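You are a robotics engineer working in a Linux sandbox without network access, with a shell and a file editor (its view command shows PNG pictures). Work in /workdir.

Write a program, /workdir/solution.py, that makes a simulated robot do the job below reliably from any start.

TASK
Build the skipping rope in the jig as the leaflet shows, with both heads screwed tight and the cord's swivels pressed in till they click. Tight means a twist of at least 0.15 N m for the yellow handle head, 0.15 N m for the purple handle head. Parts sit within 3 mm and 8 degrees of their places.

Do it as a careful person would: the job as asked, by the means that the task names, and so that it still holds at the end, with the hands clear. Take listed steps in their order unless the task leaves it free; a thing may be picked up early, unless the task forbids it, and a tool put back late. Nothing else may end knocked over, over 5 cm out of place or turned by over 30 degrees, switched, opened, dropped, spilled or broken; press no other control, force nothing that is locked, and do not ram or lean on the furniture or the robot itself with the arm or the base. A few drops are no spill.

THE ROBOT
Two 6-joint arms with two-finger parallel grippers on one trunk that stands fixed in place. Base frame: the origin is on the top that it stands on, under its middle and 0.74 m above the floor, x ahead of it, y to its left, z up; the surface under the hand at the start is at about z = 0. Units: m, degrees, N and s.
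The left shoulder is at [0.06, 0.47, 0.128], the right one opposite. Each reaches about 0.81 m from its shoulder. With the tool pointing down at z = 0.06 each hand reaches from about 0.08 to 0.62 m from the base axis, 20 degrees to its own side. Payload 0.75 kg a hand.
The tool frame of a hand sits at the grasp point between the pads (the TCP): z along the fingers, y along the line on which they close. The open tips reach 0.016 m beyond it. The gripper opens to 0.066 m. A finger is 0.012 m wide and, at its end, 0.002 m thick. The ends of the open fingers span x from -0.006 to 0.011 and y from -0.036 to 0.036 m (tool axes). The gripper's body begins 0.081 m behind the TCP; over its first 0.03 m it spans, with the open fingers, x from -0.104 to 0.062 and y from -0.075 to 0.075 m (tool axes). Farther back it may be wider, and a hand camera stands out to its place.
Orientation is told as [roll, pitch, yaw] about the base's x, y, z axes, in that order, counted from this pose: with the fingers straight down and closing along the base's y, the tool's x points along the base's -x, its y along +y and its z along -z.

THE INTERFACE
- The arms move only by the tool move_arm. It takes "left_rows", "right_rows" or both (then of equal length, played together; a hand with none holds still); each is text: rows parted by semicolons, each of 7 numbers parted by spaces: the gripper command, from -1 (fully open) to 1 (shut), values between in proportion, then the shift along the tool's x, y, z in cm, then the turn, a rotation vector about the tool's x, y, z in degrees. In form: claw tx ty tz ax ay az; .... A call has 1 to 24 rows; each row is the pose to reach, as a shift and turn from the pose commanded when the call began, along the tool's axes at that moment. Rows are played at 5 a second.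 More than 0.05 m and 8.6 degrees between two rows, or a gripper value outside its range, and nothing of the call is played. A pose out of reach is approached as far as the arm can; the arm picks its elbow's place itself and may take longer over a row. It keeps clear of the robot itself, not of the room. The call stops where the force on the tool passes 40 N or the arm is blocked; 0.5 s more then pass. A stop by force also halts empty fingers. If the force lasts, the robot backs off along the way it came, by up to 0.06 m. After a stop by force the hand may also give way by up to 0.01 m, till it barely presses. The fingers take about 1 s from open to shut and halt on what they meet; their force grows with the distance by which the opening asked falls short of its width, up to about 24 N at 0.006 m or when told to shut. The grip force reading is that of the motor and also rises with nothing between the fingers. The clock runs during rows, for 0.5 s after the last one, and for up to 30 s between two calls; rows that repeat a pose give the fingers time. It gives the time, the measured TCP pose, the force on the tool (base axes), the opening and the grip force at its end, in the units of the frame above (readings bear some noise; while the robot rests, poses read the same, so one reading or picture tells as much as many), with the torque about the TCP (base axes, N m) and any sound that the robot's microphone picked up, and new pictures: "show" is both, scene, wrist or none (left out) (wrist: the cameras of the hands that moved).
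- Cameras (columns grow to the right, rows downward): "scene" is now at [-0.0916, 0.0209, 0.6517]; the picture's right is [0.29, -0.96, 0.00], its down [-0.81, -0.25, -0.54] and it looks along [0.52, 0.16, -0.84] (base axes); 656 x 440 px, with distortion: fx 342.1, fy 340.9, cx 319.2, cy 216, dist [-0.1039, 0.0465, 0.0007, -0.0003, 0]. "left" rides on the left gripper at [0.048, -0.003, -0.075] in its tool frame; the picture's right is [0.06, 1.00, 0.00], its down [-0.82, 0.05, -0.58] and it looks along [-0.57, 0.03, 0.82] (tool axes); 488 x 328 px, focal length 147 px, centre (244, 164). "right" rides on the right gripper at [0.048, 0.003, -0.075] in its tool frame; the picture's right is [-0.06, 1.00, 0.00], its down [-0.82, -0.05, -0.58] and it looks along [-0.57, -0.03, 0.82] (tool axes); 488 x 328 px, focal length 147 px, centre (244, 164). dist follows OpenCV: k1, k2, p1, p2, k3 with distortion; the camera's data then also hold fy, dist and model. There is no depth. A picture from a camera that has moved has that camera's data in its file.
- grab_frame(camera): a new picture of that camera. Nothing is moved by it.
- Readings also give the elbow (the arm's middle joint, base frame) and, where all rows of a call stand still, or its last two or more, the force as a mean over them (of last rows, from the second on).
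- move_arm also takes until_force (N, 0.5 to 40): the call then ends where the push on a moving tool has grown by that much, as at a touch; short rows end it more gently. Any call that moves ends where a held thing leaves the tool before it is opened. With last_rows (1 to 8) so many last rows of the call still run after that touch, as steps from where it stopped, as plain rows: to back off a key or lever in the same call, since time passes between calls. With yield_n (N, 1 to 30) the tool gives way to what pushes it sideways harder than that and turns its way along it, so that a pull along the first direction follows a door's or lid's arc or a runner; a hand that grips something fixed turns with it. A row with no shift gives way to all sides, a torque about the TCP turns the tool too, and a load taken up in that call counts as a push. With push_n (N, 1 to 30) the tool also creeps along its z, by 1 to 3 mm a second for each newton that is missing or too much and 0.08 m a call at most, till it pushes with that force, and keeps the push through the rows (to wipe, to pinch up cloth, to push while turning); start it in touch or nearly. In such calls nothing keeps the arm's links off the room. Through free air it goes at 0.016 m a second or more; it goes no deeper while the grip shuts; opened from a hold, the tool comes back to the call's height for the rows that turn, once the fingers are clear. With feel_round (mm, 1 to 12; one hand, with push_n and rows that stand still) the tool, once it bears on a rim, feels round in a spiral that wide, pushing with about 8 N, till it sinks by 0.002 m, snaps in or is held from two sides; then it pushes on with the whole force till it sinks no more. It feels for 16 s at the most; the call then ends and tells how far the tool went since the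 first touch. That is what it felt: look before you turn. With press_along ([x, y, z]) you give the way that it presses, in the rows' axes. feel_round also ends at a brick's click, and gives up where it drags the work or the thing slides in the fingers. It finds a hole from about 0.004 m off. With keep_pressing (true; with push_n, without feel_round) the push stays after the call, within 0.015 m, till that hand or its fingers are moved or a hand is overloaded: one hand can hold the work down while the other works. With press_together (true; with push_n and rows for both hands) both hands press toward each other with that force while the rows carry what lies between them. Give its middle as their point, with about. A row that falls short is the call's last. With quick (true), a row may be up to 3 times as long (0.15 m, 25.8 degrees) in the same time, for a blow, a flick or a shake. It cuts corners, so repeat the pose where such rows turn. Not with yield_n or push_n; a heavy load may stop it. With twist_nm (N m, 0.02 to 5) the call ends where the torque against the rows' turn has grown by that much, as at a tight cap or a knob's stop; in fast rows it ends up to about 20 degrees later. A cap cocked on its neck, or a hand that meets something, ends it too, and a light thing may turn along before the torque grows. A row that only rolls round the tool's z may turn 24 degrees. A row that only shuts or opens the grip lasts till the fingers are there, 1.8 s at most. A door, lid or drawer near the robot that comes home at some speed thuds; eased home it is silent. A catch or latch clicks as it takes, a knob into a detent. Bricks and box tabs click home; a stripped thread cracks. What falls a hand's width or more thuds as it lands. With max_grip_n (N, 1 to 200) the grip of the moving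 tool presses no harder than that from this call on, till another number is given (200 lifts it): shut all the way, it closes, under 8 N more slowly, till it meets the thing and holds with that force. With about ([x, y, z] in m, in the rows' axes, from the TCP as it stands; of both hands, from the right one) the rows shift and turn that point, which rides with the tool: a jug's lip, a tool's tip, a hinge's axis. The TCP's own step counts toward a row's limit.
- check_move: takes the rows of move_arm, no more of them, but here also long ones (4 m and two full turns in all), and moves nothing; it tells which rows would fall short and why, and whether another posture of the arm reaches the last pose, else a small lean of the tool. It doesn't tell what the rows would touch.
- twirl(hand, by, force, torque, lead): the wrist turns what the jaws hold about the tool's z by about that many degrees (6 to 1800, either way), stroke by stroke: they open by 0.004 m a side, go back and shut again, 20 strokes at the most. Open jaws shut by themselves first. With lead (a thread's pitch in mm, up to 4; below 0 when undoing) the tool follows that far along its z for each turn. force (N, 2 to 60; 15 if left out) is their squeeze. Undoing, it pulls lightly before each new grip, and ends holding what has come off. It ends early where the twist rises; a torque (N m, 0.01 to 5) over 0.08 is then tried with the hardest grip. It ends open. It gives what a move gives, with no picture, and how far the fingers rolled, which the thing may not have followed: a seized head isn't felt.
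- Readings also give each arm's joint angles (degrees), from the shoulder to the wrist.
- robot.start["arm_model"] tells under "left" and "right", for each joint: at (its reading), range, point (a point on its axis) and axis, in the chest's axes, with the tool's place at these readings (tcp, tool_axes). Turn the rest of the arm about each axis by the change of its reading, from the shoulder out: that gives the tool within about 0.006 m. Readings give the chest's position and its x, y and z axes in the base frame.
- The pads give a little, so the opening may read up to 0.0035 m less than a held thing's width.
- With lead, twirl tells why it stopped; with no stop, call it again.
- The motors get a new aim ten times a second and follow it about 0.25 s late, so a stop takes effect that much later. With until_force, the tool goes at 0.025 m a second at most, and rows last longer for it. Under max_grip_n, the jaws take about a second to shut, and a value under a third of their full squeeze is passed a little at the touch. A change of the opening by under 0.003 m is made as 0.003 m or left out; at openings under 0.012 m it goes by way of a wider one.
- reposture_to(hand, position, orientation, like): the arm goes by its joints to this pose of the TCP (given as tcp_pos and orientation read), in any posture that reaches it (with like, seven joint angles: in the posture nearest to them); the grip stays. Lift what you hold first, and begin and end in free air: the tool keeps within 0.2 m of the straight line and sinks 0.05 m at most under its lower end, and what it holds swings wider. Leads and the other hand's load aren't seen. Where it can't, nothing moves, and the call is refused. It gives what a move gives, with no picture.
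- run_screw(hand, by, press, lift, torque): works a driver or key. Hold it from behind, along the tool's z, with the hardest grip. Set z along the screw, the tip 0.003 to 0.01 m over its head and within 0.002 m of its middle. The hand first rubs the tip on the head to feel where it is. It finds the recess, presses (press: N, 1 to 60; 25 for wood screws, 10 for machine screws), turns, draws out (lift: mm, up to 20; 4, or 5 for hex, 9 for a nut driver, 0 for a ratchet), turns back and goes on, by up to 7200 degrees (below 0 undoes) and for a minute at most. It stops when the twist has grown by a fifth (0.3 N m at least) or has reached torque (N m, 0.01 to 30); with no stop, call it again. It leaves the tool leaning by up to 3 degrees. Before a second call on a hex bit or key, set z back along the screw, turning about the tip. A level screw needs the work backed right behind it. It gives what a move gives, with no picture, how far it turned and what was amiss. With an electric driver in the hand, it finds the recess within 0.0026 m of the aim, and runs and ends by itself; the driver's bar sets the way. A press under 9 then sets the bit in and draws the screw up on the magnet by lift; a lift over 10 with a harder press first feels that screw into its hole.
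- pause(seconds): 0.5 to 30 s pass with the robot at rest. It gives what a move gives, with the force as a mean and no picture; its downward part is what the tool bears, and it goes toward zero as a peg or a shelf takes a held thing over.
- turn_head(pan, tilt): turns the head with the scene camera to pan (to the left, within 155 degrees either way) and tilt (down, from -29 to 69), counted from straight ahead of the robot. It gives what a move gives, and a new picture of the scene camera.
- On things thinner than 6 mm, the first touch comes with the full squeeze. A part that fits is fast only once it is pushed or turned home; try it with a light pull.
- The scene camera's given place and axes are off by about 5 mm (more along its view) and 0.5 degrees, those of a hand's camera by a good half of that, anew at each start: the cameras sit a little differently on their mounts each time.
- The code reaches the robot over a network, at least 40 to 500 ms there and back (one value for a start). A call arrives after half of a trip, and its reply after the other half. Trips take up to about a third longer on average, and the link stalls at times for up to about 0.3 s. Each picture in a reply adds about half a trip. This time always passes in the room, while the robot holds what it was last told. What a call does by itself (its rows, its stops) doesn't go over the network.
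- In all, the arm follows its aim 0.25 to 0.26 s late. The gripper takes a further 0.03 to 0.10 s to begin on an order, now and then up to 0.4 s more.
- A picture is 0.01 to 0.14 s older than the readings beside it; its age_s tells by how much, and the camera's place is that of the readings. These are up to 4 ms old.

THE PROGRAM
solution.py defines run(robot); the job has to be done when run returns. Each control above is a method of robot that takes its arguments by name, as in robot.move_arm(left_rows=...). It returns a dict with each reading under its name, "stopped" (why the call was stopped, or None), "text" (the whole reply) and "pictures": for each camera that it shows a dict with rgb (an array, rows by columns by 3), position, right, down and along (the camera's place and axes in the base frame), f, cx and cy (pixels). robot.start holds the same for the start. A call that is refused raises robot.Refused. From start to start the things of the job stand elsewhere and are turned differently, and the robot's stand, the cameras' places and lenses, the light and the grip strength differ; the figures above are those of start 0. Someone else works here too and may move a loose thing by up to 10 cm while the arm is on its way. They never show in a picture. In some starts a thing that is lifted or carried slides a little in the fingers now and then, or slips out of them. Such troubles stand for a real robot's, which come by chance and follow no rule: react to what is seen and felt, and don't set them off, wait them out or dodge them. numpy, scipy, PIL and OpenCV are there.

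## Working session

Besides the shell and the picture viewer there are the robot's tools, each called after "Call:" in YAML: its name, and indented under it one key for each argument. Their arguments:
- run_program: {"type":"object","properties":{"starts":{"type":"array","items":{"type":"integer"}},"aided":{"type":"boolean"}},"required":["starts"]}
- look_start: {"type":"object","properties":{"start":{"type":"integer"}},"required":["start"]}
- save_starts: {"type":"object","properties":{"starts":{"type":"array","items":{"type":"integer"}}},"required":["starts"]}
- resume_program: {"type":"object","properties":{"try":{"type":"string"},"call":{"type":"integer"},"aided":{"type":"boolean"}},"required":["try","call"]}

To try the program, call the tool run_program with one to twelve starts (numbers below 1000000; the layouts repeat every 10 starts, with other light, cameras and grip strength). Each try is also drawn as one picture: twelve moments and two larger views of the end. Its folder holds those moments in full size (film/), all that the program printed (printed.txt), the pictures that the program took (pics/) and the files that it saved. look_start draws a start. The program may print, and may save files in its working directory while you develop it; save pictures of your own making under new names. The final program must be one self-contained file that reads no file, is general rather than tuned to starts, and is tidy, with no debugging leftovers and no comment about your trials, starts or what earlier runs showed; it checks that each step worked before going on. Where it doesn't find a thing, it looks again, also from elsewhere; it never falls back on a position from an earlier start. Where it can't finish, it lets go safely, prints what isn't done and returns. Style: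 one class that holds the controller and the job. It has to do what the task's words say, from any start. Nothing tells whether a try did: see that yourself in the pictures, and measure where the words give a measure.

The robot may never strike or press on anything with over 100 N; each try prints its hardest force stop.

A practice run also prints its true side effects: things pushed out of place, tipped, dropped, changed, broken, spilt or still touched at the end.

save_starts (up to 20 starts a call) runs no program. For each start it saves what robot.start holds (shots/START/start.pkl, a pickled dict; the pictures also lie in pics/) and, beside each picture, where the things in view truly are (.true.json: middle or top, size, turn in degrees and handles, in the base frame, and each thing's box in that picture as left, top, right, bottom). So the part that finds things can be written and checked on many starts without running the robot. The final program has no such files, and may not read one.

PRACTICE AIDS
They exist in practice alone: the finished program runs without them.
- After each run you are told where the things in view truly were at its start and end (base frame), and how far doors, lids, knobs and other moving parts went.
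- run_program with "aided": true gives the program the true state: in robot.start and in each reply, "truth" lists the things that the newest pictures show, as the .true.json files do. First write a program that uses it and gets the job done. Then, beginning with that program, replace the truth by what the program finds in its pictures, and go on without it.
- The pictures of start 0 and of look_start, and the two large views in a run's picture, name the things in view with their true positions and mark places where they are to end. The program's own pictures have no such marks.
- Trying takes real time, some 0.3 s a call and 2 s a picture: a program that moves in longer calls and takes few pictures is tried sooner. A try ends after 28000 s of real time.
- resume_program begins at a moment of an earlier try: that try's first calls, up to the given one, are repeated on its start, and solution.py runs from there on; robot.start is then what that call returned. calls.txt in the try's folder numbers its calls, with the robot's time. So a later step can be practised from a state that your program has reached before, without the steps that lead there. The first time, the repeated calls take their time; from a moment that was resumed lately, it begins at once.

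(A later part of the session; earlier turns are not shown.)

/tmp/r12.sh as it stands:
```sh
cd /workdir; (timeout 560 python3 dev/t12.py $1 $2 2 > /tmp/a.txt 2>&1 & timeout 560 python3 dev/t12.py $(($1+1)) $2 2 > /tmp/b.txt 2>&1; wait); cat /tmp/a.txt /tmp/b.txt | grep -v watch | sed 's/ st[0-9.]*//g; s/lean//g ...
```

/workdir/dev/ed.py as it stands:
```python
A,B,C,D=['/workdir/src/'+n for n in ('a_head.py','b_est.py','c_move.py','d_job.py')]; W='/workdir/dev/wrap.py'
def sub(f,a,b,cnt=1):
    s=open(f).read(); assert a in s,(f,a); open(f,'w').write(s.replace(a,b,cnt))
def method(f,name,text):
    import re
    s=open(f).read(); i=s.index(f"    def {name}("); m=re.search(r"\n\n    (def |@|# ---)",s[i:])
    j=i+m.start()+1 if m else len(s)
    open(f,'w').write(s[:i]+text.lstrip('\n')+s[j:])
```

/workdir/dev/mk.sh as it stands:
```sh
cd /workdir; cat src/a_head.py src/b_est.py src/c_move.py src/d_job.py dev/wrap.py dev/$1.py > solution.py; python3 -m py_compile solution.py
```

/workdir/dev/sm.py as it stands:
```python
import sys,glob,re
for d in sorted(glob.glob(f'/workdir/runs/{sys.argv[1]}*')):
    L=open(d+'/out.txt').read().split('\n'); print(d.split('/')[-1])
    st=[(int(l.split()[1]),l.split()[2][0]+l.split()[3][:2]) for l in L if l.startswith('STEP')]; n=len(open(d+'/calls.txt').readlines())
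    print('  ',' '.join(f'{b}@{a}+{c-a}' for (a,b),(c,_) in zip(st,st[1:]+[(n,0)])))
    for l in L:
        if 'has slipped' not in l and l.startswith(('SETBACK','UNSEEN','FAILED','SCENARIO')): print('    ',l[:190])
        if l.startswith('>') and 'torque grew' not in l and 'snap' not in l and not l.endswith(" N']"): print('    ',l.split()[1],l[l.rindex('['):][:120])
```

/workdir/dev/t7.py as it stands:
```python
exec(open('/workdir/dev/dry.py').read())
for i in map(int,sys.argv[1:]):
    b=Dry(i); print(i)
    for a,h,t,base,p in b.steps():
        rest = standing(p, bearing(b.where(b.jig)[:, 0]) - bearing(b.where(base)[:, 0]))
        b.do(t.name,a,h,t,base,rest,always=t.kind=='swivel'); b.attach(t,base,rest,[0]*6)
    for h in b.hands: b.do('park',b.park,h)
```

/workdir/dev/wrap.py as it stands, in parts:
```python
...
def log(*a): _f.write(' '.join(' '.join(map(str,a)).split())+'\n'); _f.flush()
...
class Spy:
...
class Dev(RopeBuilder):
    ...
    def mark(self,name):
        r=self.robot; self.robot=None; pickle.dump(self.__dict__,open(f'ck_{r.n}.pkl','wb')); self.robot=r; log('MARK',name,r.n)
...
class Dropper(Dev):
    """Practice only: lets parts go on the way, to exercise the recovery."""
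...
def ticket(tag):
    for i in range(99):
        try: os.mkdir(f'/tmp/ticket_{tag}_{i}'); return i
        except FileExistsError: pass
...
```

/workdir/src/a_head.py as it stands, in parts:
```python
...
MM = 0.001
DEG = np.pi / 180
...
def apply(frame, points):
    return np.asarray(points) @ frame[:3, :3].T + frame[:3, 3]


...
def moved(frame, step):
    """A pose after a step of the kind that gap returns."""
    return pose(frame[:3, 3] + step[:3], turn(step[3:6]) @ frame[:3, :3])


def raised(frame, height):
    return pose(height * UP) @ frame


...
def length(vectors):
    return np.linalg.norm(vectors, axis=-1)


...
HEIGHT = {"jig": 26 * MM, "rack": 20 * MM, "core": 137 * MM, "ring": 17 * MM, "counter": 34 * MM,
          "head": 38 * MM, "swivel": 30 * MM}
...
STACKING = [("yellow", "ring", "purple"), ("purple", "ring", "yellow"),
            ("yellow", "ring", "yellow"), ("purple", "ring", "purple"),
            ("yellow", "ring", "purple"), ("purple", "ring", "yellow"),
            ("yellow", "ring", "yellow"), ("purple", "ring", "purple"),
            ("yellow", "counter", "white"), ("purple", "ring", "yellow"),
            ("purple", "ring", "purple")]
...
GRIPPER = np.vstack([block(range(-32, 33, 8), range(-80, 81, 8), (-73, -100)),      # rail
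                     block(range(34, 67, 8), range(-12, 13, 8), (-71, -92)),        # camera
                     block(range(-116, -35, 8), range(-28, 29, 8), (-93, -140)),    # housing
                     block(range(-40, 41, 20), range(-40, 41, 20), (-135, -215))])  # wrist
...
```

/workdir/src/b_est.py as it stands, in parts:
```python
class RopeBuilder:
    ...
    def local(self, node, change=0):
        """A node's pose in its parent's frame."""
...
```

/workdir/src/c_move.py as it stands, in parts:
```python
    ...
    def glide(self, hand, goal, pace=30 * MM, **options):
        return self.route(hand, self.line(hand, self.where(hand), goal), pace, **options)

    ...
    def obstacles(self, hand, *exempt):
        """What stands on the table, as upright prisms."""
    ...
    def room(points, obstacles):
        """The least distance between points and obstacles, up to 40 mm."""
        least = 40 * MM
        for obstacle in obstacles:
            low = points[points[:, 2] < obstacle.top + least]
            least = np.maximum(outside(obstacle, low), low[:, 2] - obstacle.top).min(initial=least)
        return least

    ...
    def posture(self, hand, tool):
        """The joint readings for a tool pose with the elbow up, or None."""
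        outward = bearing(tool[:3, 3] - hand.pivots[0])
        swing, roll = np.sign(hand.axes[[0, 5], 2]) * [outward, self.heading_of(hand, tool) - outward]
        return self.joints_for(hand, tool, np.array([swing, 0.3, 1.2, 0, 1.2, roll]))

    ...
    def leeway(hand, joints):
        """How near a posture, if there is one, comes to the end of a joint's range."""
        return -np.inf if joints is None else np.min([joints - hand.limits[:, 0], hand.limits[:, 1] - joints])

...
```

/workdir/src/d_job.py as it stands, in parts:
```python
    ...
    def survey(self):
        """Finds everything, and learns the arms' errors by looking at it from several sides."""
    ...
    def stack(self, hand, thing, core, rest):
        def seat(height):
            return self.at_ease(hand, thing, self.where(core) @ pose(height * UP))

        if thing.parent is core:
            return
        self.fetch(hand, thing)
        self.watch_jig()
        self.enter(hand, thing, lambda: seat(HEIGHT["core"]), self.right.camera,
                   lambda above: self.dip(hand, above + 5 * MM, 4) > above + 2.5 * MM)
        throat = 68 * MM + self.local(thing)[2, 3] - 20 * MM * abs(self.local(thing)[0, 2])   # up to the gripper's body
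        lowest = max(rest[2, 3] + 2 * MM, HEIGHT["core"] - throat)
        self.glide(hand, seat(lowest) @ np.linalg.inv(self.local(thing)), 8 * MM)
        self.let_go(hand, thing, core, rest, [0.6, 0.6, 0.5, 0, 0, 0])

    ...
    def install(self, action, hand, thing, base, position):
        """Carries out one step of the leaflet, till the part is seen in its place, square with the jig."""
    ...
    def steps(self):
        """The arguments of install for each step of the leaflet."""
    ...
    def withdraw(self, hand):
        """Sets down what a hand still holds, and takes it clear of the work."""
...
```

```bash
cd /workdir && export OMP_NUM_THREADS=1 OPENBLAS_NUM_THREADS=1; python3 dev/t12.py 91 | cut -c1-130 | head -24
```

```text
      [265.7  141.2   21.59] t[13.86 38.07] h-110 [ 71.  39.  84. -26.  95. 148.] [133, 145]
      [266.33 143.03  19.68] t[13.86 38.07] h-110 [ 71.  39.  84. -26.  94. 148.] [133, 145]
      [266.33 143.03  19.68] t[13.86 38.07] h-110 [ 71.  39.  84. -26.  94. 148.] [133, 145]
      [266.33 143.03  19.68] t[13.86 38.07] h-110 [ 71.  39.  84. -26.  94. 148.] [133, 145]
      [266.34 143.02  21.35] t[13.86 38.07] h-110 [ 71.  39.  84. -26.  95. 148.] [133, 145]
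      [266.34 143.02  25.93] t[13.86 38.07] h-110 [ 71.  38.  84. -26.  95. 148.] [133, 145]
      [266.34 143.01  32.18] t[13.86 38.07] h-110 [ 71.  38.  84. -27.  96. 147.] [133, 145]
      [266.34 143.02  38.43] t[13.86 38.07] h-110 [ 71.  37.  84. -27.  97. 147.] [133, 145]
      [266.34 143.02  43.  ] t[13.86 38.07] h-110 [ 71.  37.  83. -27.  97. 147.] [133, 145]
      [266.33 143.03  44.68] t[13.86 38.07] h-110 [ 71.  36.  83. -27.  97. 147.] [133, 145]
      [266.34 143.    50.49] t[13.86 38.07] h-110 [ 71.  36.  83. -27.  98. 146.] [133, 145]
      [266.33 143.02  65.7 ] t[13.86 38.07] h-110 [ 71.  34.  82. -27. 100. 145.] [145]
      [194.74 176.59  49.9 ] t[ 20.93 -35.03] h121 [  70.  -10.  154. -139.   12.  148.] []
      [191.51 178.21  50.13] t[ 17.12 -37.11] h115 [  66.  -11.  155. -176.   10.  177.] []
      [188.91 180.1   50.09] t[ 13.45 -38.58] h109 [  62.  -11.  155. -213.   11.  206.] []
      [185.51 181.82  49.69] t[  9.66 -39.59] h103 [  59.  -11.  155. -237.   15.  223.] []
   91 yellow core [274.  98.] ax96 r11 [l w58 lean45 turn128 st1.0 room-1][l w44 lean-40 turn-80 st0.6 room40][l w44 lean32 turn0 
```

```bash
cd /workdir && export OMP_NUM_THREADS=1 OPENBLAS_NUM_THREADS=1; python3 - <<'E'
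exec(open('/workdir/dev/ed.py').read())
method(C,'within_reach','''
    def within_reach(self, hand, tool):
        """A tool pose, leaning as much farther out or in as the arm needs to get there with its wrist bent."""
        axis = np.cross(tool[:3, 2], tool[:3, 3] - hand.pivots[0])
        for lean in sorted(range(-30, 50, 2), key=abs):
            leaning = moved(tool, np.r_[0, 0, 0, lean * DEG * axis / length(axis)])
            joints = self.posture(hand, leaning)
            if self.leeway(hand, joints) > 4 * DEG and joints[4] > 18 * DEG:
                return leaning
        return tool
''')
E
python3 dev/t12.py l 91 112| cut -c1-220; sh /tmp/r12.sh 154 230; for i in 1 4 5; do python3 dev/t7.py $i | cut -c1-120; done
```

```text
   91 yellow core [274.  98.] ax96 r11 [l w58 lean45 turn128 st1.0 room-1][l w44 lean-40 turn-80 st0.6 room40][l w44 lean32 turn0 st0.8 room40] least 1 lim 11 
   112 purple core [239.  54.] ax-108 r3 [l w44 lean34 turn140 st1.0 room13][l w44 lean32 turn2 st0.8 room40] least -1 lim 5 
76 /tmp/c.txt
   163 yellow swivel [392.  30.] ax-135 r20 [l w30 -30 t-81 r-0] least -0 lim 6 
1
   purple ring [l w44 lean-24 turn42 st0.3 room4] least -0 lim 13 
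   yellow ring [l w44 lean-0 turn-51 st0.4 room13] least -0 lim 14 
      watch right d0.11 head 52 worker -24 strain 0.9
   yellow swivel [l w30 lean20 turn18 st0.4 room21] least 26 lim 16 
      watch left d0.14 head -55 worker 24 strain 1.2
   purple swivel [r w30 lean40 turn-95 st1.2 room36] least 3 lim 23 
4
   purple ring [l w44 lean-24 turn-125 st1.0 room5] least -0 lim 15 
   yellow ring [l w44 lean-0 turn7 st0.3 room15] least -0 lim 15 
      watch right d0.11 head 53 worker -40 strain 0.9
   yellow swivel [l w30 lean40 turn39 st1.1 room33] least 22 lim 11 
      watch left d0.14 head -69 worker 8 strain 1.2
   purple swivel [r w30 lean55 turn-23 st5.6 room40] least 25 lim 23 
5
      watch right d0.14 head 53 worker -63 strain 1.0
   yellow swivel [l w30 lean48 turn47 st1.5 room34] least 18 lim 7 
      watch left d0.11 head -40 worker 40 strain 1.3
   purple swivel [r w30 lean30 turn22 st1.9 room40] least 40 lim 22 
```

```bash
cd /workdir && export OMP_NUM_THREADS=1 OPENBLAS_NUM_THREADS=1; python3 - <<'E'
exec(open('/workdir/dev/ed.py').read())
sub(D,"""        throat = 68 * MM + self.local(thing)[2, 3] - 20 * MM * abs(self.local(thing)[0, 2])   # up to the gripper's body
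        lowest = max(rest[2, 3] + 2 * MM, HEIGHT["core"] - throat)
        self.glide(hand, seat(lowest) @ np.linalg.inv(self.local(thing)), 8 * MM)
""","""        tool, obstacles = seat(rest[2, 3] + 2 * MM) @ np.linalg.inv(self.local(thing)), self.obstacles(hand)
        while self.room(apply(tool, GRIPPER), obstacles[len(self.furniture):]) < 4.5 * MM:
            tool = raised(tool, MM)
        self.glide(hand, tool, 8 * MM)
""")
E
python3 dev/t7.py 1 | cut -c1-120 & python3 dev/t7.py 6 | cut -c1-120; wait
cat > dev/x9.py <<'E'
def run(robot):
    i=ticket('b'); k=[0,1,2,1,0,1,2,1,0,1][i%10]; log('SCENARIO',k)
    b=Dropper(Spy(robot)); b.rng=np.random.default_rng(i+100); b.drops=[{'core':2},{'swivel':1},{'head':2}][k]
    b.survey(); b.mark('survey')
    del STACKING[:]
    for s in b.steps():
        t=s[2]
        if k==0 and t.kind!='core' or k==2 and t.kind=='swivel': continue
        if not s[3].parent and s[3] is not b.jig or b.robot.n>800: continue
        try: b.install(*s)
        except (RuntimeError,b.robot.Refused) as e:
            log('FAILED',t.name,e); b.withdraw(s[1])
    for h in b.hands: b.withdraw(h)
E
sh dev/mk.sh x9
```

```text
1
      watch right d0.11 head 52 worker -24 strain 0.9
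   yellow swivel [l w30 lean20 turn18 st0.4 room21] least 26 lim 16 
      watch left d0.14 head -55 worker 24 strain 1.2
   purple swivel [r w30 lean40 turn-95 st1.2 room36] least 3 lim 23 
6
      watch right d0.11 head 53 worker -32 strain 0.9
   yellow swivel [l w30 lean40 turn28 st0.9 room30] least 19 lim 13 
      watch left d0.14 head -54 worker 24 strain 1.1
   purple swivel [r w30 lean40 turn-29 st3.0 room40] least 40 lim 24 
```

Call:
run_program:
  starts: [50,51,52,53,54,55,56,57,58,59]
  aided: true

```text
start 50: the program ran to its end; ended at 1568 s after 1079 calls; force stops 0; side effects: none; picture: runs/023_start50/film.png
truly, at the start (base frame, m): yellow handle core middle [0.171, -0.078, 0.072], turned -57.0 degrees; purple handle core middle [0.138, -0.027, 0.072], turned -57.0 degrees; purple foam ring middle [0.187, 0.432, 0.009], turned -127.0 degrees; yellow foam ring middle [0.25, 0.513, 0.009], turned -87.0 degrees; purple foam ring middle [0.321, 0.307, 0.009], turned -94.0 degrees; yellow foam ring middle [0.387, 0.358, 0.009], turned -58.0 degrees; yellow foam ring middle [0.245, 0.424, 0.009], turned -69.0 degrees; purple foam ring middle [0.26, 0.293, 0.009], turned -85.0 degrees; yellow foam ring middle [0.323, 0.525, 0.009], turned -107.0 degrees; purple foam ring middle [0.5, 0.174, 0.009], turned -66.0 degrees; yellow foam ring middle [0.376, 0.503, 0.009], turned -112.0 degrees; purple foam ring middle [0.373, 0.421, 0.009], turned -108.0 degrees; skip counter middle [0.462, 0.349, 0.017], turned -67.0 degrees; yellow handle head middle [0.459, 0.294, 0.019], turned -94.0 degrees; yellow swivel middle [0.204, -0.128, 0.026], turned -57.0 degrees; purple handle head middle [0.455, 0.469, 0.019], turned -88.0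 degrees
truly, at the end (base frame, m): yellow handle core middle [0.338, 0.188, 0.076], turned 0.0 degrees; purple handle core middle [0.338, 0.092, 0.076], turned -1.0 degrees; purple foam ring middle [0.187, 0.432, 0.009], turned -127.0 degrees; yellow foam ring middle [0.25, 0.513, 0.009], turned -87.0 degrees; purple foam ring middle [0.321, 0.307, 0.009], turned -94.0 degrees; yellow foam ring middle [0.387, 0.358, 0.009], turned -58.0 degrees; yellow foam ring middle [0.245, 0.424, 0.009], turned -69.0 degrees; purple foam ring middle [0.26, 0.293, 0.009], turned -84.0 degrees; yellow foam ring middle [0.323, 0.525, 0.009], turned -107.0 degrees; purple foam ring middle [0.501, 0.173, 0.009], turned -66.0 degrees; yellow foam ring middle [0.376, 0.503, 0.009], turned -112.0 degrees; purple foam ring middle [0.373, 0.421, 0.009], turned -108.0 degrees; skip counter middle [0.462, 0.349, 0.017], turned -67.0 degrees; yellow handle head middle [0.338, 0.188, 0.153], turned 113.0 degrees; yellow swivel middle [0.167, 0.274, 0.009], turned -153.0 degrees; purple handle head middle [0.338, 0.092, 0.153], turned -32.0 degrees

start 51: the program ran to its end; ended at 1566 s after 1112 calls; force stops 0; side effects: none; picture: runs/023_start51/film.png
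truly, at the start (base frame, m): yellow handle core middle [0.194, -0.056, 0.072], turned -129.0 degrees; purple handle core middle [0.231, -0.009, 0.072], turned -129.0 degrees; purple foam ring middle [0.219, 0.41, 0.009], turned -97.0 degrees; yellow foam ring middle [0.252, 0.494, 0.009], turned -121.0 degrees; purple foam ring middle [0.388, 0.205, 0.009], turned -127.0 degrees; yellow foam ring middle [0.287, 0.3, 0.009], turned -88.0 degrees; yellow foam ring middle [0.459, 0.387, 0.009], turned -57.0 degrees; purple foam ring middle [0.181, 0.328, 0.009], turned -78.0 degrees; yellow foam ring middle [0.346, 0.566, 0.009], turned -81.0 degrees; purple foam ring middle [0.29, 0.248, 0.009], turned -69.0 degrees; yellow foam ring middle [0.37, 0.407, 0.009], turned -128.0 degrees; purple foam ring middle [0.357, 0.345, 0.009], turned -99.0 degrees; skip counter middle [0.458, 0.307, 0.017], turned -121.0 degrees; yellow handle head middle [0.501, 0.249, 0.019], turned -73.0 degrees; yellow swivel middle [0.156, -0.103, 0.026], turned -129.0 degrees; purple handle head middle [0.431, 0.516, 0.019], turned -93.0 degrees
truly, at the end (base frame, m): yellow handle core middle [0.283, 0.146, 0.027], turned 126.0 degrees; purple handle core middle [0.338, 0.092, 0.076], turned -89.0 degrees; purple foam ring middle [0.219, 0.41, 0.009], turned -97.0 degrees; yellow foam ring middle [0.252, 0.494, 0.009], turned -121.0 degrees; purple foam ring middle [0.388, 0.205, 0.009], turned -127.0 degrees; yellow foam ring middle [0.287, 0.3, 0.009], turned -88.0 degrees; yellow foam ring middle [0.459, 0.387, 0.009], turned -57.0 degrees; purple foam ring middle [0.181, 0.328, 0.009], turned -78.0 degrees; yellow foam ring middle [0.346, 0.566, 0.009], turned -81.0 degrees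; purple foam ring middle [0.29, 0.248, 0.009], turned -69.0 degrees; yellow foam ring middle [0.37, 0.407, 0.009], turned -128.0 degrees; purple foam ring middle [0.357, 0.345, 0.009], turned -99.0 degrees; skip counter middle [0.458, 0.307, 0.017], turned -121.0 degrees; yellow handle head middle [0.501, 0.249, 0.019], turned -73.0 degrees; yellow swivel middle [0.157, -0.1, 0.026], turned -128.0 degrees; purple handle head middle [0.431, 0.516, 0.019], turned -93.0 degrees

start 52: the program ran to its end; ended at 750 s after 583 calls; force stops 0; side effects: none; picture: runs/023_start52/film.png
truly, at the start (base frame, m): yellow handle core middle [0.182, -0.1, 0.072], turned -114.0 degrees; purple handle core middle [0.207, -0.045, 0.072], turned -114.0 degrees; purple foam ring middle [0.2, 0.507, 0.009], turned -68.0 degrees; yellow foam ring middle [0.259, 0.549, 0.009], turned -108.0 degrees; purple foam ring middle [0.196, 0.234, 0.009], turned -69.0 degrees; yellow foam ring middle [0.457, 0.242, 0.009], turned -104.0 degrees; yellow foam ring middle [0.269, 0.299, 0.009], turned -94.0 degrees; purple foam ring middle [0.214, 0.341, 0.009], turned -66.0 degrees; yellow foam ring middle [0.446, 0.571, 0.009], turned -67.0 degrees; purple foam ring middle [0.412, 0.308, 0.009], turned -101.0 degrees; yellow foam ring middle [0.369, 0.362, 0.009], turned -58.0 degrees; purple foam ring middle [0.36, 0.307, 0.009], turned -94.0 degrees; skip counter middle [0.424, 0.361, 0.017], turned -91.0 degrees; yellow handle head middle [0.379, 0.239, 0.019], turned -66.0 degrees; yellow swivel middle [0.158, -0.155, 0.026], turned -114.0 degrees; purple handle head middle [0.437, 0.493, 0.019], turned -99.0 degrees
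truly, at the end (base frame, m): yellow handle core middle [0.338, 0.188, 0.076], turned 180.0 degrees; purple handle core middle [0.338, 0.092, 0.076], turned -90.0 degrees; purple foam ring middle [0.2, 0.507, 0.009], turned -68.0 degrees; yellow foam ring middle [0.259, 0.549, 0.009], turned -108.0 degrees; purple foam ring middle [0.196, 0.234, 0.009], turned -69.0 degrees; yellow foam ring middle [0.269, 0.299, 0.009], turned -94.0 degrees; purple foam ring middle [0.214, 0.341, 0.009], turned -66.0 degrees; skip counter middle [0.424, 0.361, 0.017], turned -91.0 degrees; yellow handle head middle [0.338, 0.188, 0.153], turned 18.0 degrees; yellow swivel middle [0.269, -0.082, 0.009], turned -161.0 degrees; purple handle head middle [0.338, 0.092, 0.153], turned -162.0 degrees; purple swivel middle [0.135, -0.204, 0.026], turned -114.0 degrees; parts block middle [0.172, -0.122, 0.01], turned -114.0 degrees; new rope cord middle [0.33, -0.166, 0.003]; blue score bar middle [0.253, -0.405, 0.013], turned -90.0 degrees; red score bar middle [0.378, -0.405, 0.013], turned -90.0 degrees
The left hand could not be parked: row 1 steps farther than a row can; nothing moved
The left hand could not be parked: row 1 steps farther than a row can; nothing moved

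start 53: the program ran to its end; ended at 1370 s after 1167 calls; force stops 0; side effects: none; picture: runs/023_start53/film.png
truly, at the start (base frame, m): yellow handle core middle [0.289, -0.131, 0.072], turned -94.0 degrees; purple handle core middle [0.294, -0.071, 0.072], turned -94.0 degrees; purple foam ring middle [0.283, 0.486, 0.009], turned -87.0 degrees; yellow foam ring middle [0.361, 0.574, 0.009], turned -87.0 degrees; purple foam ring middle [0.234, 0.233, 0.009], turned -109.0 degrees; yellow foam ring middle [0.276, 0.305, 0.009], turned -66.0 degrees; yellow foam ring middle [0.356, 0.361, 0.009], turned -98.0 degrees; purple foam ring middle [0.238, 0.376, 0.009], turned -76.0 degrees; yellow foam ring middle [0.19, 0.574, 0.009], turned -84.0 degrees; purple foam ring middle [0.339, 0.294, 0.009], turned -101.0 degrees; yellow foam ring middle [0.384, 0.466, 0.009], turned -56.0 degrees; purple foam ring middle [0.326, 0.428, 0.009], turned -57.0 degrees; skip counter middle [0.446, 0.398, 0.017], turned -61.0 degrees; yellow handle head middle [0.455, 0.221, 0.019], turned -115.0 degrees; yellow swivel middle [0.285, -0.191, 0.026], turned -94.0 degrees; purple handle head middle [0.451, 0.506, 0.019], turned -64.0 degrees
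truly, at the end (base frame, m): yellow handle core middle [0.215, 0.311, 0.068], turned 30.0 degrees; purple handle core middle [0.338, 0.092, 0.076], turned -90.0 degrees; purple foam ring middle [0.283, 0.486, 0.009], turned -87.0 degrees; yellow foam ring middle [0.361, 0.574, 0.009], turned -87.0 degrees; purple foam ring middle [0.237, 0.234, 0.009], turned -113.0 degrees; yellow foam ring middle [0.276, 0.305, 0.009], turned -66.0 degrees; yellow foam ring middle [0.356, 0.361, 0.009], turned -98.0 degrees; purple foam ring middle [0.238, 0.376, 0.009], turned -76.0 degrees; yellow foam ring middle [0.19, 0.574, 0.009], turned -84.0 degrees; purple foam ring middle [0.339, 0.294, 0.009], turned -101.0 degrees; yellow foam ring middle [0.384, 0.466, 0.009], turned -56.0 degrees; purple foam ring middle [0.326, 0.428, 0.009], turned -57.0 degrees; skip counter middle [0.446, 0.398, 0.017], turned -61.0 degrees; yellow handle head middle [0.455, 0.221, 0.019], turned -115.0 degrees; yellow swivel middle [0.285, -0.189, 0.026], turned -94.0 degrees; purple handle head middle [0.451, 0.506, 0.019], turned -64.0 degrees

start 54: the program ran to its end; ended at 690 s after 505 calls; force stops 0; side effects: none; picture: runs/023_start54/film.png
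truly, at the start (base frame, m): yellow handle core middle [0.317, -0.108, 0.072], turned -78.0 degrees; purple handle core middle [0.305, -0.049, 0.072], turned -78.0 degrees; purple foam ring middle [0.313, 0.483, 0.009], turned -117.0 degrees; yellow foam ring middle [0.243, 0.524, 0.009], turned -69.0 degrees; purple foam ring middle [0.283, 0.194, 0.009], turned -127.0 degrees; yellow foam ring middle [0.422, 0.245, 0.009], turned -95.0 degrees; yellow foam ring middle [0.353, 0.39, 0.009], turned -111.0 degrees; purple foam ring middle [0.29, 0.286, 0.009], turned -111.0 degrees; yellow foam ring middle [0.387, 0.558, 0.009], turned -64.0 degrees; purple foam ring middle [0.363, 0.311, 0.009], turned -73.0 degrees; yellow foam ring middle [0.471, 0.496, 0.009], turned -114.0 degrees; purple foam ring middle [0.233, 0.322, 0.009], turned -115.0 degrees; skip counter middle [0.468, 0.436, 0.017], turned -99.0 degrees; yellow handle head middle [0.531, 0.184, 0.019], turned -57.0 degrees; yellow swivel middle [0.329, -0.167, 0.026], turned -78.0 degrees; purple handle head middle [0.443, 0.337, 0.019], turned -63.0 degrees
truly, at the end (base frame, m): yellow handle core middle [0.338, 0.188, 0.076], turned -2.0 degrees; purple handle core middle [0.338, 0.092, 0.076], turned -92.0 degrees; purple foam ring middle [0.313, 0.483, 0.009], turned -117.0 degrees; yellow foam ring middle [0.243, 0.524, 0.009], turned -69.0 degrees; purple foam ring middle [0.283, 0.194, 0.009], turned -127.0 degrees; yellow foam ring middle [0.422, 0.245, 0.009], turned -95.0 degrees; yellow foam ring middle [0.353, 0.39, 0.009], turned -111.0 degrees; purple foam ring middle [0.29, 0.286, 0.009], turned -111.0 degrees; yellow foam ring middle [0.387, 0.558, 0.009], turned -64.0 degrees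; purple foam ring middle [0.358, 0.319, 0.009], turned -43.0 degrees; yellow foam ring middle [0.471, 0.496, 0.009], turned -114.0 degrees; purple foam ring middle [0.233, 0.322, 0.009], turned -115.0 degrees; skip counter middle [0.468, 0.436, 0.017], turned -99.0 degrees; yellow handle head middle [0.338, 0.188, 0.153], turned 129.0 degrees; yellow swivel middle [0.328, -0.163, 0.026], turned -78.0 degrees; purple handle head middle [0.338, 0.092, 0.153], turned -11.0 degrees

start 55: the program ran to its end; ended at 622 s after 472 calls; force stops 2, the hardest at 44 N; side effects: none; picture: runs/023_start55/film.png
truly, at the start (base frame, m): yellow handle core middle [0.273, -0.12, 0.072], turned -66.0 degrees; purple handle core middle [0.248, -0.066, 0.072], turned -66.0 degrees; purple foam ring middle [0.248, 0.513, 0.009], turned -100.0 degrees; yellow foam ring middle [0.467, 0.515, 0.009], turned -97.0 degrees; purple foam ring middle [0.209, 0.217, 0.009], turned -92.0 degrees; yellow foam ring middle [0.265, 0.31, 0.009], turned -123.0 degrees; yellow foam ring middle [0.373, 0.369, 0.009], turned -116.0 degrees; purple foam ring middle [0.252, 0.4, 0.009], turned -64.0 degrees; yellow foam ring middle [0.335, 0.57, 0.009], turned -87.0 degrees; purple foam ring middle [0.295, 0.254, 0.009], turned -95.0 degrees; yellow foam ring middle [0.34, 0.498, 0.009], turned -106.0 degrees; purple foam ring middle [0.185, 0.429, 0.009], turned -108.0 degrees; skip counter middle [0.455, 0.39, 0.017], turned -93.0 degrees; yellow handle head middle [0.415, 0.222, 0.019], turned -78.0 degrees; yellow swivel middle [0.297, -0.175, 0.026], turned -66.0 degrees; purple handle head middle [0.44, 0.45, 0.019], turned -128.0 degrees
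truly, at the end (base frame, m): yellow handle core middle [0.338, 0.188, 0.076], turned 179.0 degrees; purple handle core middle [0.338, 0.092, 0.076], turned -91.0 degrees; purple foam ring middle [0.248, 0.513, 0.009], turned -100.0 degrees; yellow foam ring middle [0.467, 0.515, 0.009], turned -97.0 degrees; purple foam ring middle [0.209, 0.217, 0.009], turned -92.0 degrees; yellow foam ring middle [0.265, 0.31, 0.009], turned -123.0 degrees; yellow foam ring middle [0.373, 0.369, 0.009], turned -116.0 degrees; purple foam ring middle [0.252, 0.4, 0.009], turned -64.0 degrees; yellow foam ring middle [0.335, 0.57, 0.009], turned -87.0 degrees; purple foam ring middle [0.295, 0.254, 0.009], turned -95.0 degrees; yellow foam ring middle [0.34, 0.498, 0.009], turned -106.0 degrees; purple foam ring middle [0.185, 0.429, 0.009], turned -108.0 degrees; skip counter middle [0.455, 0.39, 0.017], turned -93.0 degrees; yellow handle head middle [0.338, 0.188, 0.153], turned 65.0 degrees; yellow swivel middle [0.297, -0.176, 0.026], turned -66.0 degrees; purple handle head middle [0.338, 0.092, 0.153], turned 9.0 degrees

start 56: the program ran to its end; ended at 642 s after 427 calls; force stops 0; side effects: none; picture: runs/023_start56/film.png
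truly, at the start (base frame, m): yellow handle core middle [0.316, -0.128, 0.072], turned -100.0 degrees; purple handle core middle [0.326, -0.069, 0.072], turned -100.0 degrees; purple foam ring middle [0.178, 0.423, 0.009], turned -66.0 degrees; yellow foam ring middle [0.439, 0.536, 0.009], turned -88.0 degrees; purple foam ring middle [0.389, 0.197, 0.009], turned -86.0 degrees; yellow foam ring middle [0.383, 0.367, 0.009], turned -101.0 degrees; yellow foam ring middle [0.436, 0.398, 0.009], turned -115.0 degrees; purple foam ring middle [0.274, 0.322, 0.009], turned -79.0 degrees; yellow foam ring middle [0.271, 0.478, 0.009], turned -59.0 degrees; purple foam ring middle [0.285, 0.241, 0.009], turned -87.0 degrees; yellow foam ring middle [0.38, 0.477, 0.009], turned -99.0 degrees; purple foam ring middle [0.319, 0.409, 0.009], turned -94.0 degrees; skip counter middle [0.446, 0.311, 0.017], turned -88.0 degrees; yellow handle head middle [0.539, 0.199, 0.019], turned -101.0 degrees; yellow swivel middle [0.306, -0.187, 0.026], turned -100.0 degrees; purple handle head middle [0.455, 0.463, 0.019], turned -106.0 degrees
truly, at the end (base frame, m): yellow handle core middle [0.338, 0.188, 0.076], turned -90.0 degrees; purple handle core middle [0.338, 0.092, 0.076], turned 90.0 degrees; purple foam ring middle [0.178, 0.423, 0.009], turned -66.0 degrees; yellow foam ring middle [0.439, 0.536, 0.009], turned -88.0 degrees; purple foam ring middle [0.389, 0.197, 0.009], turned -86.0 degrees; yellow foam ring middle [0.383, 0.367, 0.009], turned -101.0 degrees; yellow foam ring middle [0.436, 0.398, 0.009], turned -115.0 degrees; purple foam ring middle [0.274, 0.322, 0.009], turned -79.0 degrees; yellow foam ring middle [0.271, 0.478, 0.009], turned -59.0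 degrees; purple foam ring middle [0.285, 0.241, 0.009], turned -87.0 degrees; yellow foam ring middle [0.38, 0.477, 0.009], turned -99.0 degrees; purple foam ring middle [0.319, 0.409, 0.009], turned -94.0 degrees; skip counter middle [0.446, 0.311, 0.017], turned -88.0 degrees; yellow handle head middle [0.539, 0.199, 0.019], turned -101.0 degrees; yellow swivel middle [0.306, -0.189, 0.026], turned -100.0 degrees; purple handle head middle [0.455, 0.463, 0.019], turned -106.0 degrees

start 57: the program ran to its end; ended at 1309 s after 904 calls; force stops 0; side effects: none; picture: runs/023_start57/film.png
truly, at the start (base frame, m): yellow handle core middle [0.168, -0.106, 0.072], turned -96.0 degrees; purple handle core middle [0.174, -0.046, 0.072], turned -96.0 degrees; purple foam ring middle [0.437, 0.519, 0.009], turned -119.0 degrees; yellow foam ring middle [0.383, 0.569, 0.009], turned -107.0 degrees; purple foam ring middle [0.201, 0.267, 0.009], turned -83.0 degrees; yellow foam ring middle [0.265, 0.253, 0.009], turned -64.0 degrees; yellow foam ring middle [0.271, 0.309, 0.009], turned -87.0 degrees; purple foam ring middle [0.181, 0.316, 0.009], turned -93.0 degrees; yellow foam ring middle [0.243, 0.587, 0.009], turned -94.0 degrees; purple foam ring middle [0.331, 0.285, 0.009], turned -87.0 degrees; yellow foam ring middle [0.25, 0.374, 0.009], turned -116.0 degrees; purple foam ring middle [0.186, 0.396, 0.009], turned -69.0 degrees; skip counter middle [0.426, 0.367, 0.017], turned -115.0 degrees; yellow handle head middle [0.434, 0.262, 0.019], turned -114.0 degrees; yellow swivel middle [0.161, -0.165, 0.026], turned -96.0 degrees; purple handle head middle [0.47, 0.465, 0.019], turned -85.0 degrees
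truly, at the end (base frame, m): yellow handle core middle [0.338, 0.188, 0.076], turned 179.0 degrees; purple handle core middle [0.338, 0.092, 0.076], turned -92.0 degrees; purple foam ring middle [0.437, 0.519, 0.009], turned -119.0 degrees; yellow foam ring middle [0.383, 0.569, 0.009], turned -107.0 degrees; purple foam ring middle [0.201, 0.267, 0.009], turned -83.0 degrees; yellow foam ring middle [0.265, 0.253, 0.009], turned -64.0 degrees; yellow foam ring middle [0.271, 0.309, 0.009], turned -87.0 degrees; purple foam ring middle [0.181, 0.316, 0.009], turned -93.0 degrees; yellow foam ring middle [0.243, 0.587, 0.009], turned -94.0 degrees; purple foam ring middle [0.331, 0.285, 0.009], turned -87.0 degrees; yellow foam ring middle [0.25, 0.374, 0.009], turned -116.0 degrees; purple foam ring middle [0.186, 0.396, 0.009], turned -69.0 degrees; skip counter middle [0.426, 0.367, 0.017], turned -115.0 degrees; yellow handle head middle [0.338, 0.188, 0.153], turned 29.0 degrees; yellow swivel middle [0.215, -0.089, 0.009], turned -104.0 degrees; purple handle head middle [0.338, 0.092, 0.153], turned -94.0 degrees

start 58: the program ran to its end; ended at 827 s after 614 calls; force stops 0; side effects: none; picture: runs/023_start58/film.png
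truly, at the start (base frame, m): yellow handle core middle [0.292, -0.102, 0.072], turned -92.0 degrees; purple handle core middle [0.294, -0.042, 0.072], turned -92.0 degrees; purple foam ring middle [0.195, 0.508, 0.009], turned -107.0 degrees; yellow foam ring middle [0.266, 0.476, 0.009], turned -101.0 degrees; purple foam ring middle [0.179, 0.195, 0.009], turned -50.0 degrees; yellow foam ring middle [0.217, 0.251, 0.009], turned -61.0 degrees; yellow foam ring middle [0.226, 0.305, 0.009], turned -107.0 degrees; purple foam ring middle [0.334, 0.406, 0.009], turned -89.0 degrees; yellow foam ring middle [0.291, 0.603, 0.009], turned -103.0 degrees; purple foam ring middle [0.352, 0.209, 0.009], turned -82.0 degrees; yellow foam ring middle [0.319, 0.533, 0.009], turned -82.0 degrees; purple foam ring middle [0.375, 0.349, 0.009], turned -68.0 degrees; skip counter middle [0.428, 0.362, 0.017], turned -85.0 degrees; yellow handle head middle [0.425, 0.303, 0.019], turned -85.0 degrees; yellow swivel middle [0.29, -0.162, 0.026], turned -92.0 degrees; purple handle head middle [0.388, 0.475, 0.019], turned -81.0 degrees
truly, at the end (base frame, m): yellow handle core middle [0.288, 0.188, 0.076], turned -90.0 degrees; purple handle core middle [0.288, 0.092, 0.076], turned -90.0 degrees; purple foam ring middle [0.195, 0.508, 0.009], turned -107.0 degrees; yellow foam ring middle [0.266, 0.476, 0.009], turned -101.0 degrees; purple foam ring middle [0.179, 0.195, 0.009], turned -50.0 degrees; yellow foam ring middle [0.217, 0.251, 0.009], turned -61.0 degrees; yellow foam ring middle [0.226, 0.305, 0.009], turned -107.0 degrees; purple foam ring middle [0.334, 0.406, 0.009], turned -89.0 degrees; yellow foam ring middle [0.291, 0.603, 0.009], turned -103.0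 degrees; purple foam ring middle [0.352, 0.209, 0.009], turned -82.0 degrees; yellow foam ring middle [0.319, 0.533, 0.009], turned -82.0 degrees; purple foam ring middle [0.375, 0.349, 0.009], turned -68.0 degrees; skip counter middle [0.428, 0.362, 0.017], turned -85.0 degrees; yellow handle head middle [0.288, 0.188, 0.153], turned -155.0 degrees; yellow swivel middle [0.288, 0.188, 0.178], turned -96.0 degrees; purple handle head middle [0.288, 0.092, 0.153], turned -9.0 degrees

start 59: the program ran to its end; ended at 1434 s after 917 calls; force stops 0; side effects: none; picture: runs/023_start59/film.png
truly, at the start (base frame, m): yellow handle core middle [0.184, -0.09, 0.072], turned -114.0 degrees; purple handle core middle [0.208, -0.035, 0.072], turned -114.0 degrees; purple foam ring middle [0.435, 0.377, 0.009], turned -127.0 degrees; yellow foam ring middle [0.26, 0.478, 0.009], turned -100.0 degrees; purple foam ring middle [0.449, 0.213, 0.009], turned -88.0 degrees; yellow foam ring middle [0.257, 0.286, 0.009], turned -96.0 degrees; yellow foam ring middle [0.305, 0.305, 0.009], turned -90.0 degrees; purple foam ring middle [0.225, 0.364, 0.009], turned -85.0 degrees; yellow foam ring middle [0.381, 0.577, 0.009], turned -64.0 degrees; purple foam ring middle [0.379, 0.341, 0.009], turned -101.0 degrees; yellow foam ring middle [0.389, 0.502, 0.009], turned -85.0 degrees; purple foam ring middle [0.337, 0.439, 0.009], turned -113.0 degrees; skip counter middle [0.454, 0.437, 0.017], turned -95.0 degrees; yellow handle head middle [0.437, 0.287, 0.019], turned -105.0 degrees; yellow swivel middle [0.16, -0.145, 0.026], turned -114.0 degrees; purple handle head middle [0.445, 0.497, 0.019], turned -104.0 degrees
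truly, at the end (base frame, m): yellow handle core middle [0.338, 0.188, 0.076], turned 180.0 degrees; purple handle core middle [0.338, 0.092, 0.076], turned -90.0 degrees; purple foam ring middle [0.435, 0.377, 0.009], turned -127.0 degrees; yellow foam ring middle [0.26, 0.478, 0.009], turned -100.0 degrees; purple foam ring middle [0.449, 0.213, 0.009], turned -88.0 degrees; yellow foam ring middle [0.257, 0.286, 0.009], turned -96.0 degrees; yellow foam ring middle [0.305, 0.305, 0.009], turned -90.0 degrees; purple foam ring middle [0.225, 0.364, 0.009], turned -85.0 degrees; yellow foam ring middle [0.381, 0.577, 0.009], turned -64.0 degrees; purple foam ring middle [0.379, 0.341, 0.009], turned -101.0 degrees; yellow foam ring middle [0.389, 0.502, 0.009], turned -85.0 degrees; purple foam ring middle [0.337, 0.439, 0.009], turned -113.0 degrees; skip counter middle [0.454, 0.437, 0.017], turned -95.0 degrees; yellow handle head middle [0.338, 0.188, 0.153], turned 59.0 degrees; yellow swivel middle [0.338, 0.188, 0.179], turned 15.0 degrees; purple handle head middle [0.338, 0.092, 0.153], turned -137.0 degrees
```

```bash
cd /workdir; python3 dev/sm.py 023 | cut -c1-170 | sed "s/\['.*//" | awk '{k=$1 $3 $4 $5 $6 $7 $8; if (k!=p) print; p=k}'
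```

```text
023_start50
   pco@26+37 yco@63+51 yhe@114+94 phe@208+113 ysw@321+758
     SCENARIO 1
     SETBACK 547 the yellow swivel has not clicked 
     UNSEEN 627 yellow swivel 0.0 0.0 [ 0. 0. 29.] t[0. 0.] h0
     631 
     SETBACK 767 the yellow swivel has not clicked 
     FAILED yellow swivel the yellow swivel has not clicked
023_start51
   pco@26+137 yco@163+947
     SCENARIO 0
     SETBACK 46 row 1 steps farther than a row can; nothing moved 
     SETBACK 521 the yellow core does not go into place 
     UNSEEN 1072 yellow core 0.0 0.49 [-48. 0. 7.8] t[0. 0.] h0
     UNSEEN 1080 yellow core 0.0 0.37 [-48. 0. 7.8] t[0. 0.] h0
     UNSEEN 1087 yellow core 0.0 0.49 [-48. 0. 7.8] t[0. 0.] h0
     UNSEEN 1099 yellow core 0.0 0.37 [-48. 0. 7.8] t[0. 0.] h0
     UNSEEN 1108 yellow core 0.0 0.49 [-48. 0. 7.8] t[0. 0.] h0
     FAILED yellow core the yellow core is not seen in its place
023_start52
   pco@26+73 yco@99+208 yhe@307+91 phe@398+94 ysw@492+78 psw@570+4
     SCENARIO 1
     SETBACK 541 the left hand cannot reach [ 0.3 -0.1 0.1] 
     SETBACK 570 row 1 steps farther than a row can; nothing moved 
     FAILED yellow swivel row 1 steps farther than a row can; nothing moved
     SETBACK 570 row 1 steps farther than a row can; nothing moved 
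     FAILED purple swivel row 1 steps farther than a row can; nothing moved
023_start53
   pco@26+214 yco@240+927
     SCENARIO 0
     UNSEEN 51 purple core 0.0 0.0 [48. 0. 7.8] t[0. 0.] h0
     SETBACK 573 the yellow core does not go into place 
     FAILED yellow core the yellow core does not go into place
023_start54
   pco@26+62 yco@88+46 yhe@134+187 phe@321+184
     SCENARIO 2
023_start55
   pco@26+78 yco@104+59 yhe@163+84 phe@247+225
     SCENARIO 2
     333 
     SETBACK 333 the left hand stopped: stopped in row 3 (left hand): the force on the tool passed its limit at 44 N (the readings are from after the stop); the comman 
     347 
     SETBACK 347 the left hand stopped: stopped in row 7 (left hand): the force on the tool passed its limit at 40 N (the readings are from after the stop); the comman 
023_start56
   pco@26+181 yco@207+220
     SCENARIO 0
     UNSEEN 49 purple core 0.0 0.0 [48. 0. 7.8] t[0. 0.] h0
023_start57
   pco@26+47 yco@73+66 yhe@139+87 phe@226+121 ysw@347+79 psw@426+478
     SCENARIO 1
     SETBACK 415 there is no way to take hold of the yellow swivel 
     FAILED yellow swivel there is no way to take hold of the yellow swivel
     SETBACK 519 the purple swivel could not be picked up 
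     FAILED purple swivel the purple swivel could not be picked up
023_start58
   pco@26+74 yco@100+46 yhe@146+88 phe@234+102 ysw@336+198 psw@534+80
     SCENARIO 1
     SETBACK 404 the left hand cannot reach [ 0.4 -0. 0.1] 
     SETBACK 560 there is no way to take hold of the purple swivel 
     FAILED purple swivel there is no way to take hold of the purple swivel
023_start59
   pco@26+55 yco@81+137 yhe@218+92 phe@310+95 ysw@405+512
     SCENARIO 1
     SETBACK 625 the yellow swivel has not clicked 
     UNSEEN 630 yellow swivel 0.0 0.0 [ 0. 0. 29.] t[0. 0.] h0
     SETBACK 703 the yellow swivel is nowhere to be seen 
     915 
     SETBACK 915 the left hand stopped: out of reach 
     FAILED yellow swivel the left hand stopped: out of reach
```

```bash
cd /workdir && cat > dev/lg.sh <<'E'
# usage: lg.sh run from to [pattern]
awk -v a=$2 -v b=$3 '{ if ($2 ~ /^[0-9]+$/ && $1!="settle") n=$2+0; if (n>=a && n<=b) print }' /workdir/runs/$1*/out.txt | grep -v '^settle' | grep -v "N'\]$" | grep -vE '^look [0-9]+ [a-z]+$' | grep -E "${4:-.}" | awk '{ if ($1=="look" && $2==p) {last=$0; next} if (last) print last; last=""; if ($1=="look") {last=$0; p=$2} else print } END {if (last) print last}' | cut -c1-${W:-140}
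E
sh dev/lg.sh 023_start53 240 440 | head -50; echo; sh dev/lg.sh 023_start51 163 400 | head -50
```

```text
seen 240 purple core 0.96 0.53 [48. 0.2 7.8] t[-0. 0.] h-180
TRUE yellow handle core [0.289, -0.131, 0.072] yaw -94.0 tilt 0 [0.004, 0.141]
TRUE purple handle core [0.338, 0.092, 0.076] yaw -90.0 tilt 0 [0.008, 0.145]
MARK done 240
STEP 240 yellow core on jig
look 263 left HELD 0.7 [52.2 2.1 82.5] t[-30.6 -1.2] h-145
DROP 266 yellow core [301.3 -35.6 137. ] t[ 23.7 -18.8] h145
SETBACK 267 the yellow core has slipped out of the fingers ['set_core', 'enter', 'travel', 'route', 'follow', 'play', 'set_jaws', 'play', 'p
missing ['yellow core'] finds [] 0
missing ['yellow core'] finds [('yellow core', [327.0, -61.0], 94)] 1
grasp 276 yellow core mid [303. 2.1 20. ] axis [-3.2 9.5 -0.5] left w58 lean-0 head-80 1s
true [0.301, 0.0, 0.023] yaw 18.0 tilt 105
grasp 283 yellow core mid [301.3 3.2 25. ] axis [-2.1 9.6 -2. ] left w58 lean-0 head-80 1s
true [0.301, 0.0, 0.023] yaw 18.0 tilt 105
grasp 288 yellow core mid [301.2 3.4 25.1] axis [-2.1 9.6 -2. ] left w58 lean-0 head-80 1s
true [0.301, 0.0, 0.023] yaw 18.0 tilt 105
look 293 left pcor:0.4 HELD 0.8 [-84.8 4.2 -18.1] t[56. -2.5] h122
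ends 293 yellow core ok
put_down 294 yellow core -102
look 295 left pcor:0.5 HELD 0.8 [-84.8 4.2 -18.3] t[56. -2.5] h121
true [0.166, 0.078, 0.011] yaw 170.0 tilt 94
grasp 308 yellow core mid [166.8 81.8 12.5] axis [-1.5 -9.9 -0.6] left w44 lean-33 head-99 0s
true [0.166, 0.078, 0.011] yaw 170.0 tilt 94
grasp 314 yellow core mid [166.2 82.1 12. ] axis [-1.6 -9.8 -0.8] left w44 lean-34 head-99 0s
true [0.166, 0.078, 0.011] yaw 170.0 tilt 94
look 320 left HELD 0.8 [71.4 0.8 52.4] t[-49.3 -0.5] h164
ends 320 yellow core ok
put_down 321 yellow core 59
look 322 left HELD 0.8 [71.2 0.7 52.4] t[-49.4 -0.4] h165
look 330 left HELD 0.7 [71. 1.1 52.2] t[-49.5 -0.4] h164
true [0.168, 0.284, 0.068] yaw 16.0 tilt 0
grasp 336 yellow core mid [169.8 289. 68.5] axis [ 0. 0. 10.] left w44 lean32 head-61 1s
true [0.168, 0.284, 0.068] yaw 16.0 tilt 0
grasp 342 yellow core mid [169.3 287.6 68.5] axis [ 0. 0. 10.] left w44 lean32 head-61 1s
true [0.168, 0.284, 0.068] yaw 16.0 tilt 0
look 346 left HELD 0.8 [50.1 0.5 81.7] t[-31. -0.] h22
ends 346 yellow core ok
DROP 348 yellow core [230.5 250.4 130.1] t[ 26.1 -15.5] h150
SETBACK 349 the yellow core has slipped out of the fingers ['set_core', 'enter', 'travel', 'route', 'follow', 'play', 'set_jaws', 'play', 'p
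missing ['yellow core'] finds [('yellow core', [192.0, 275.0], 0)] 1
grasp 354 yellow core mid [192.1 275.1 68.5] axis [ 0. 0. 10.] left w44 lean32 head-43 1s
true [0.191, 0.272, 0.068] yaw 28.0 tilt 0
grasp 360 yellow core mid [192.1 275.1 68.5] axis [ 0. 0. 10.] left w44 lean32 head-42 1s
true [0.191, 0.272, 0.068] yaw 28.0 tilt 0
look 367 left HELD 0.7 [50.7 0.7 81.8] t[-30.2 -0.2] h64
ends 367 yellow core ok
look 372 left HELD 0.7 [50.5 0.8 81.8] t[-30.5 -0.1] h65
look 373 scene HELD 0.4 [50.5 0.8 81.8] t[-30.5 -0.1] h65
look 376 left HELD 0.7 [50.4 0.8 81.9] t[-30.5 -0.2] h65
look 377 scene HELD 0.4 [50.4 0.8 81.8] t[-30.6 -0.1] h64

seen 163 purple core 0.9 0.47 [48. 0.1 7.7] t[-0.1 -0.1] h180
TRUE yellow handle core [0.193, -0.055, 0.072] yaw -128.0 tilt 0 [0.004, 0.141]
TRUE purple handle core [0.338, 0.092, 0.076] yaw -89.0 tilt 0 [0.008, 0.145]
MARK done 163
STEP 163 yellow core on jig
look 178 left HELD 0.7 [50.6 -1.4 82.4] t[-30.1 1.1] h-118
DROP 181 yellow core [231. 6.8 136.8] t[ 24.6 -17.4] h142
SETBACK 182 row 1 steps farther than a row can; nothing moved ['set_core', 'enter', 'travel', 'route', 'follow', 'play', 'play', 'play', 'ca
DROP 184 yellow core [279.9 88.7 148. ] t[29.9 3.8] h-173
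SETBACK 185 the yellow core has slipped out of the fingers ['set_core', 'enter', 'travel', 'route', 'follow', 'play', 'set_jaws', 'play', 'p
missing ['yellow core'] finds [('yellow core', [253.0, 42.0], 0)] 1
grasp 190 yellow core mid [253.5 42.9 68.5] axis [ 0. 0. 10.] left w44 lean32 head-170 1s
true [0.253, 0.04, 0.068] yaw -53.0 tilt 0
grasp 198 yellow core mid [253.5 42.6 68.5] axis [ 0. 0. 10.] left w44 lean32 head9 1s
true [0.253, 0.04, 0.068] yaw -53.0 tilt 0
look 209 left HELD 0.7 [51.4 -0.6 82.3] t[-30.2 0.6] h116
ends 209 yellow core ok
look 215 left HELD 0.7 [51.4 -0.6 82.2] t[-30.1 0.5] h116
look 216 scene HELD 0.7 [51.4 -0.6 82.2] t[-30.1 0.5] h117
look 227 left HELD 0.7 [51.4 -0.6 82.1] t[-30.1 0.5] h117
look 228 scene HELD 0.4 [51.3 -0.6 82.2] t[-30.1 0.5] h117
look 231 left HELD 0.7 [51.3 -0.6 82.1] t[-30. 0.5] h116
look 232 scene HELD 0.6 [51.3 -0.6 82.1] t[-30. 0.5] h116
look 238 left HELD 0.7 [51.3 -0.6 82.1] t[-29.9 0.5] h116
look 239 scene HELD 0.4 [51.3 -0.6 82.1] t[-29.9 0.4] h115
look 242 left HELD 0.7 [51.2 -0.5 82.1] t[-29.9 0.4] h115
look 243 scene HELD 0.4 [51.2 -0.5 82.1] t[-29.9 0.4] h115
hovering yellow core [ 1.8 -1.1 7.4] at [341.4 190. 33.4]
TRUE yellow handle core [0.341, 0.188, 0.101] 147.0 0 [0.033, 0.17]
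dip 14.4 sunk 6.9 in 12 [-1.6 1.1 10.4]
look 262 left HELD 0.7 [51.3 -0.5 82.1] t[-29.9 0.4] h115
look 263 scene HELD 0.1 [51.3 -0.5 82.1] t[-29.9 0.4] h115
look 267 left HELD 0.7 [51.3 -0.5 82.1] t[-29.9 0.4] h115
look 268 scene HELD 0.4 [51.3 -0.5 82.1] t[-29.9 0.4] h115
look 272 left HELD 0.7 [51.3 -0.5 82.1] t[-29.9 0.4] h115
look 273 scene HELD 0.6 [51.3 -0.5 82.1] t[-29.9 0.4] h115
look 282 left HELD 0.7 [51.3 -0.5 82.1] t[-29.9 0.4] h115
look 283 scene HELD 0.9 [51.3 -0.5 82.1] t[-29.9 0.4] h114
look 288 left HELD 0.7 [51.3 -0.5 82.1] t[-29.9 0.4] h114
look 289 scene HELD 0.6 [51.3 -0.5 82.1] t[-29.9 0.4] h114
hovering yellow core [ 1.1 -0.7 7.3] at [340.6 190.3 33.3]
TRUE yellow handle core [0.34, 0.188, 0.101] 149.0 1 [0.032, 0.169]
dip 14.3 sunk 7.5 in 12 [-1.5 1.2 10.7]
look 305 left HELD 0.7 [51.3 -0.5 82. ] t[-29.9 0.4] h114
look 306 scene HELD 0.6 [51.3 -0.5 82.1] t[-29.9 0.4] h114
look 309 left HELD 0.6 [51.4 -0.5 82. ] t[-30. 0.4] h114
look 310 scene HELD 0.4 [51.4 -0.5 82. ] t[-30. 0.4] h114
look 314 left HELD 0.7 [51.4 -0.5 82. ] t[-30. 0.4] h114
look 315 scene HELD 0.1 [51.4 -0.5 82. ] t[-30. 0.4] h113
look 318 left HELD 0.6 [51.4 -0.5 82. ] t[-30. 0.4] h114
```

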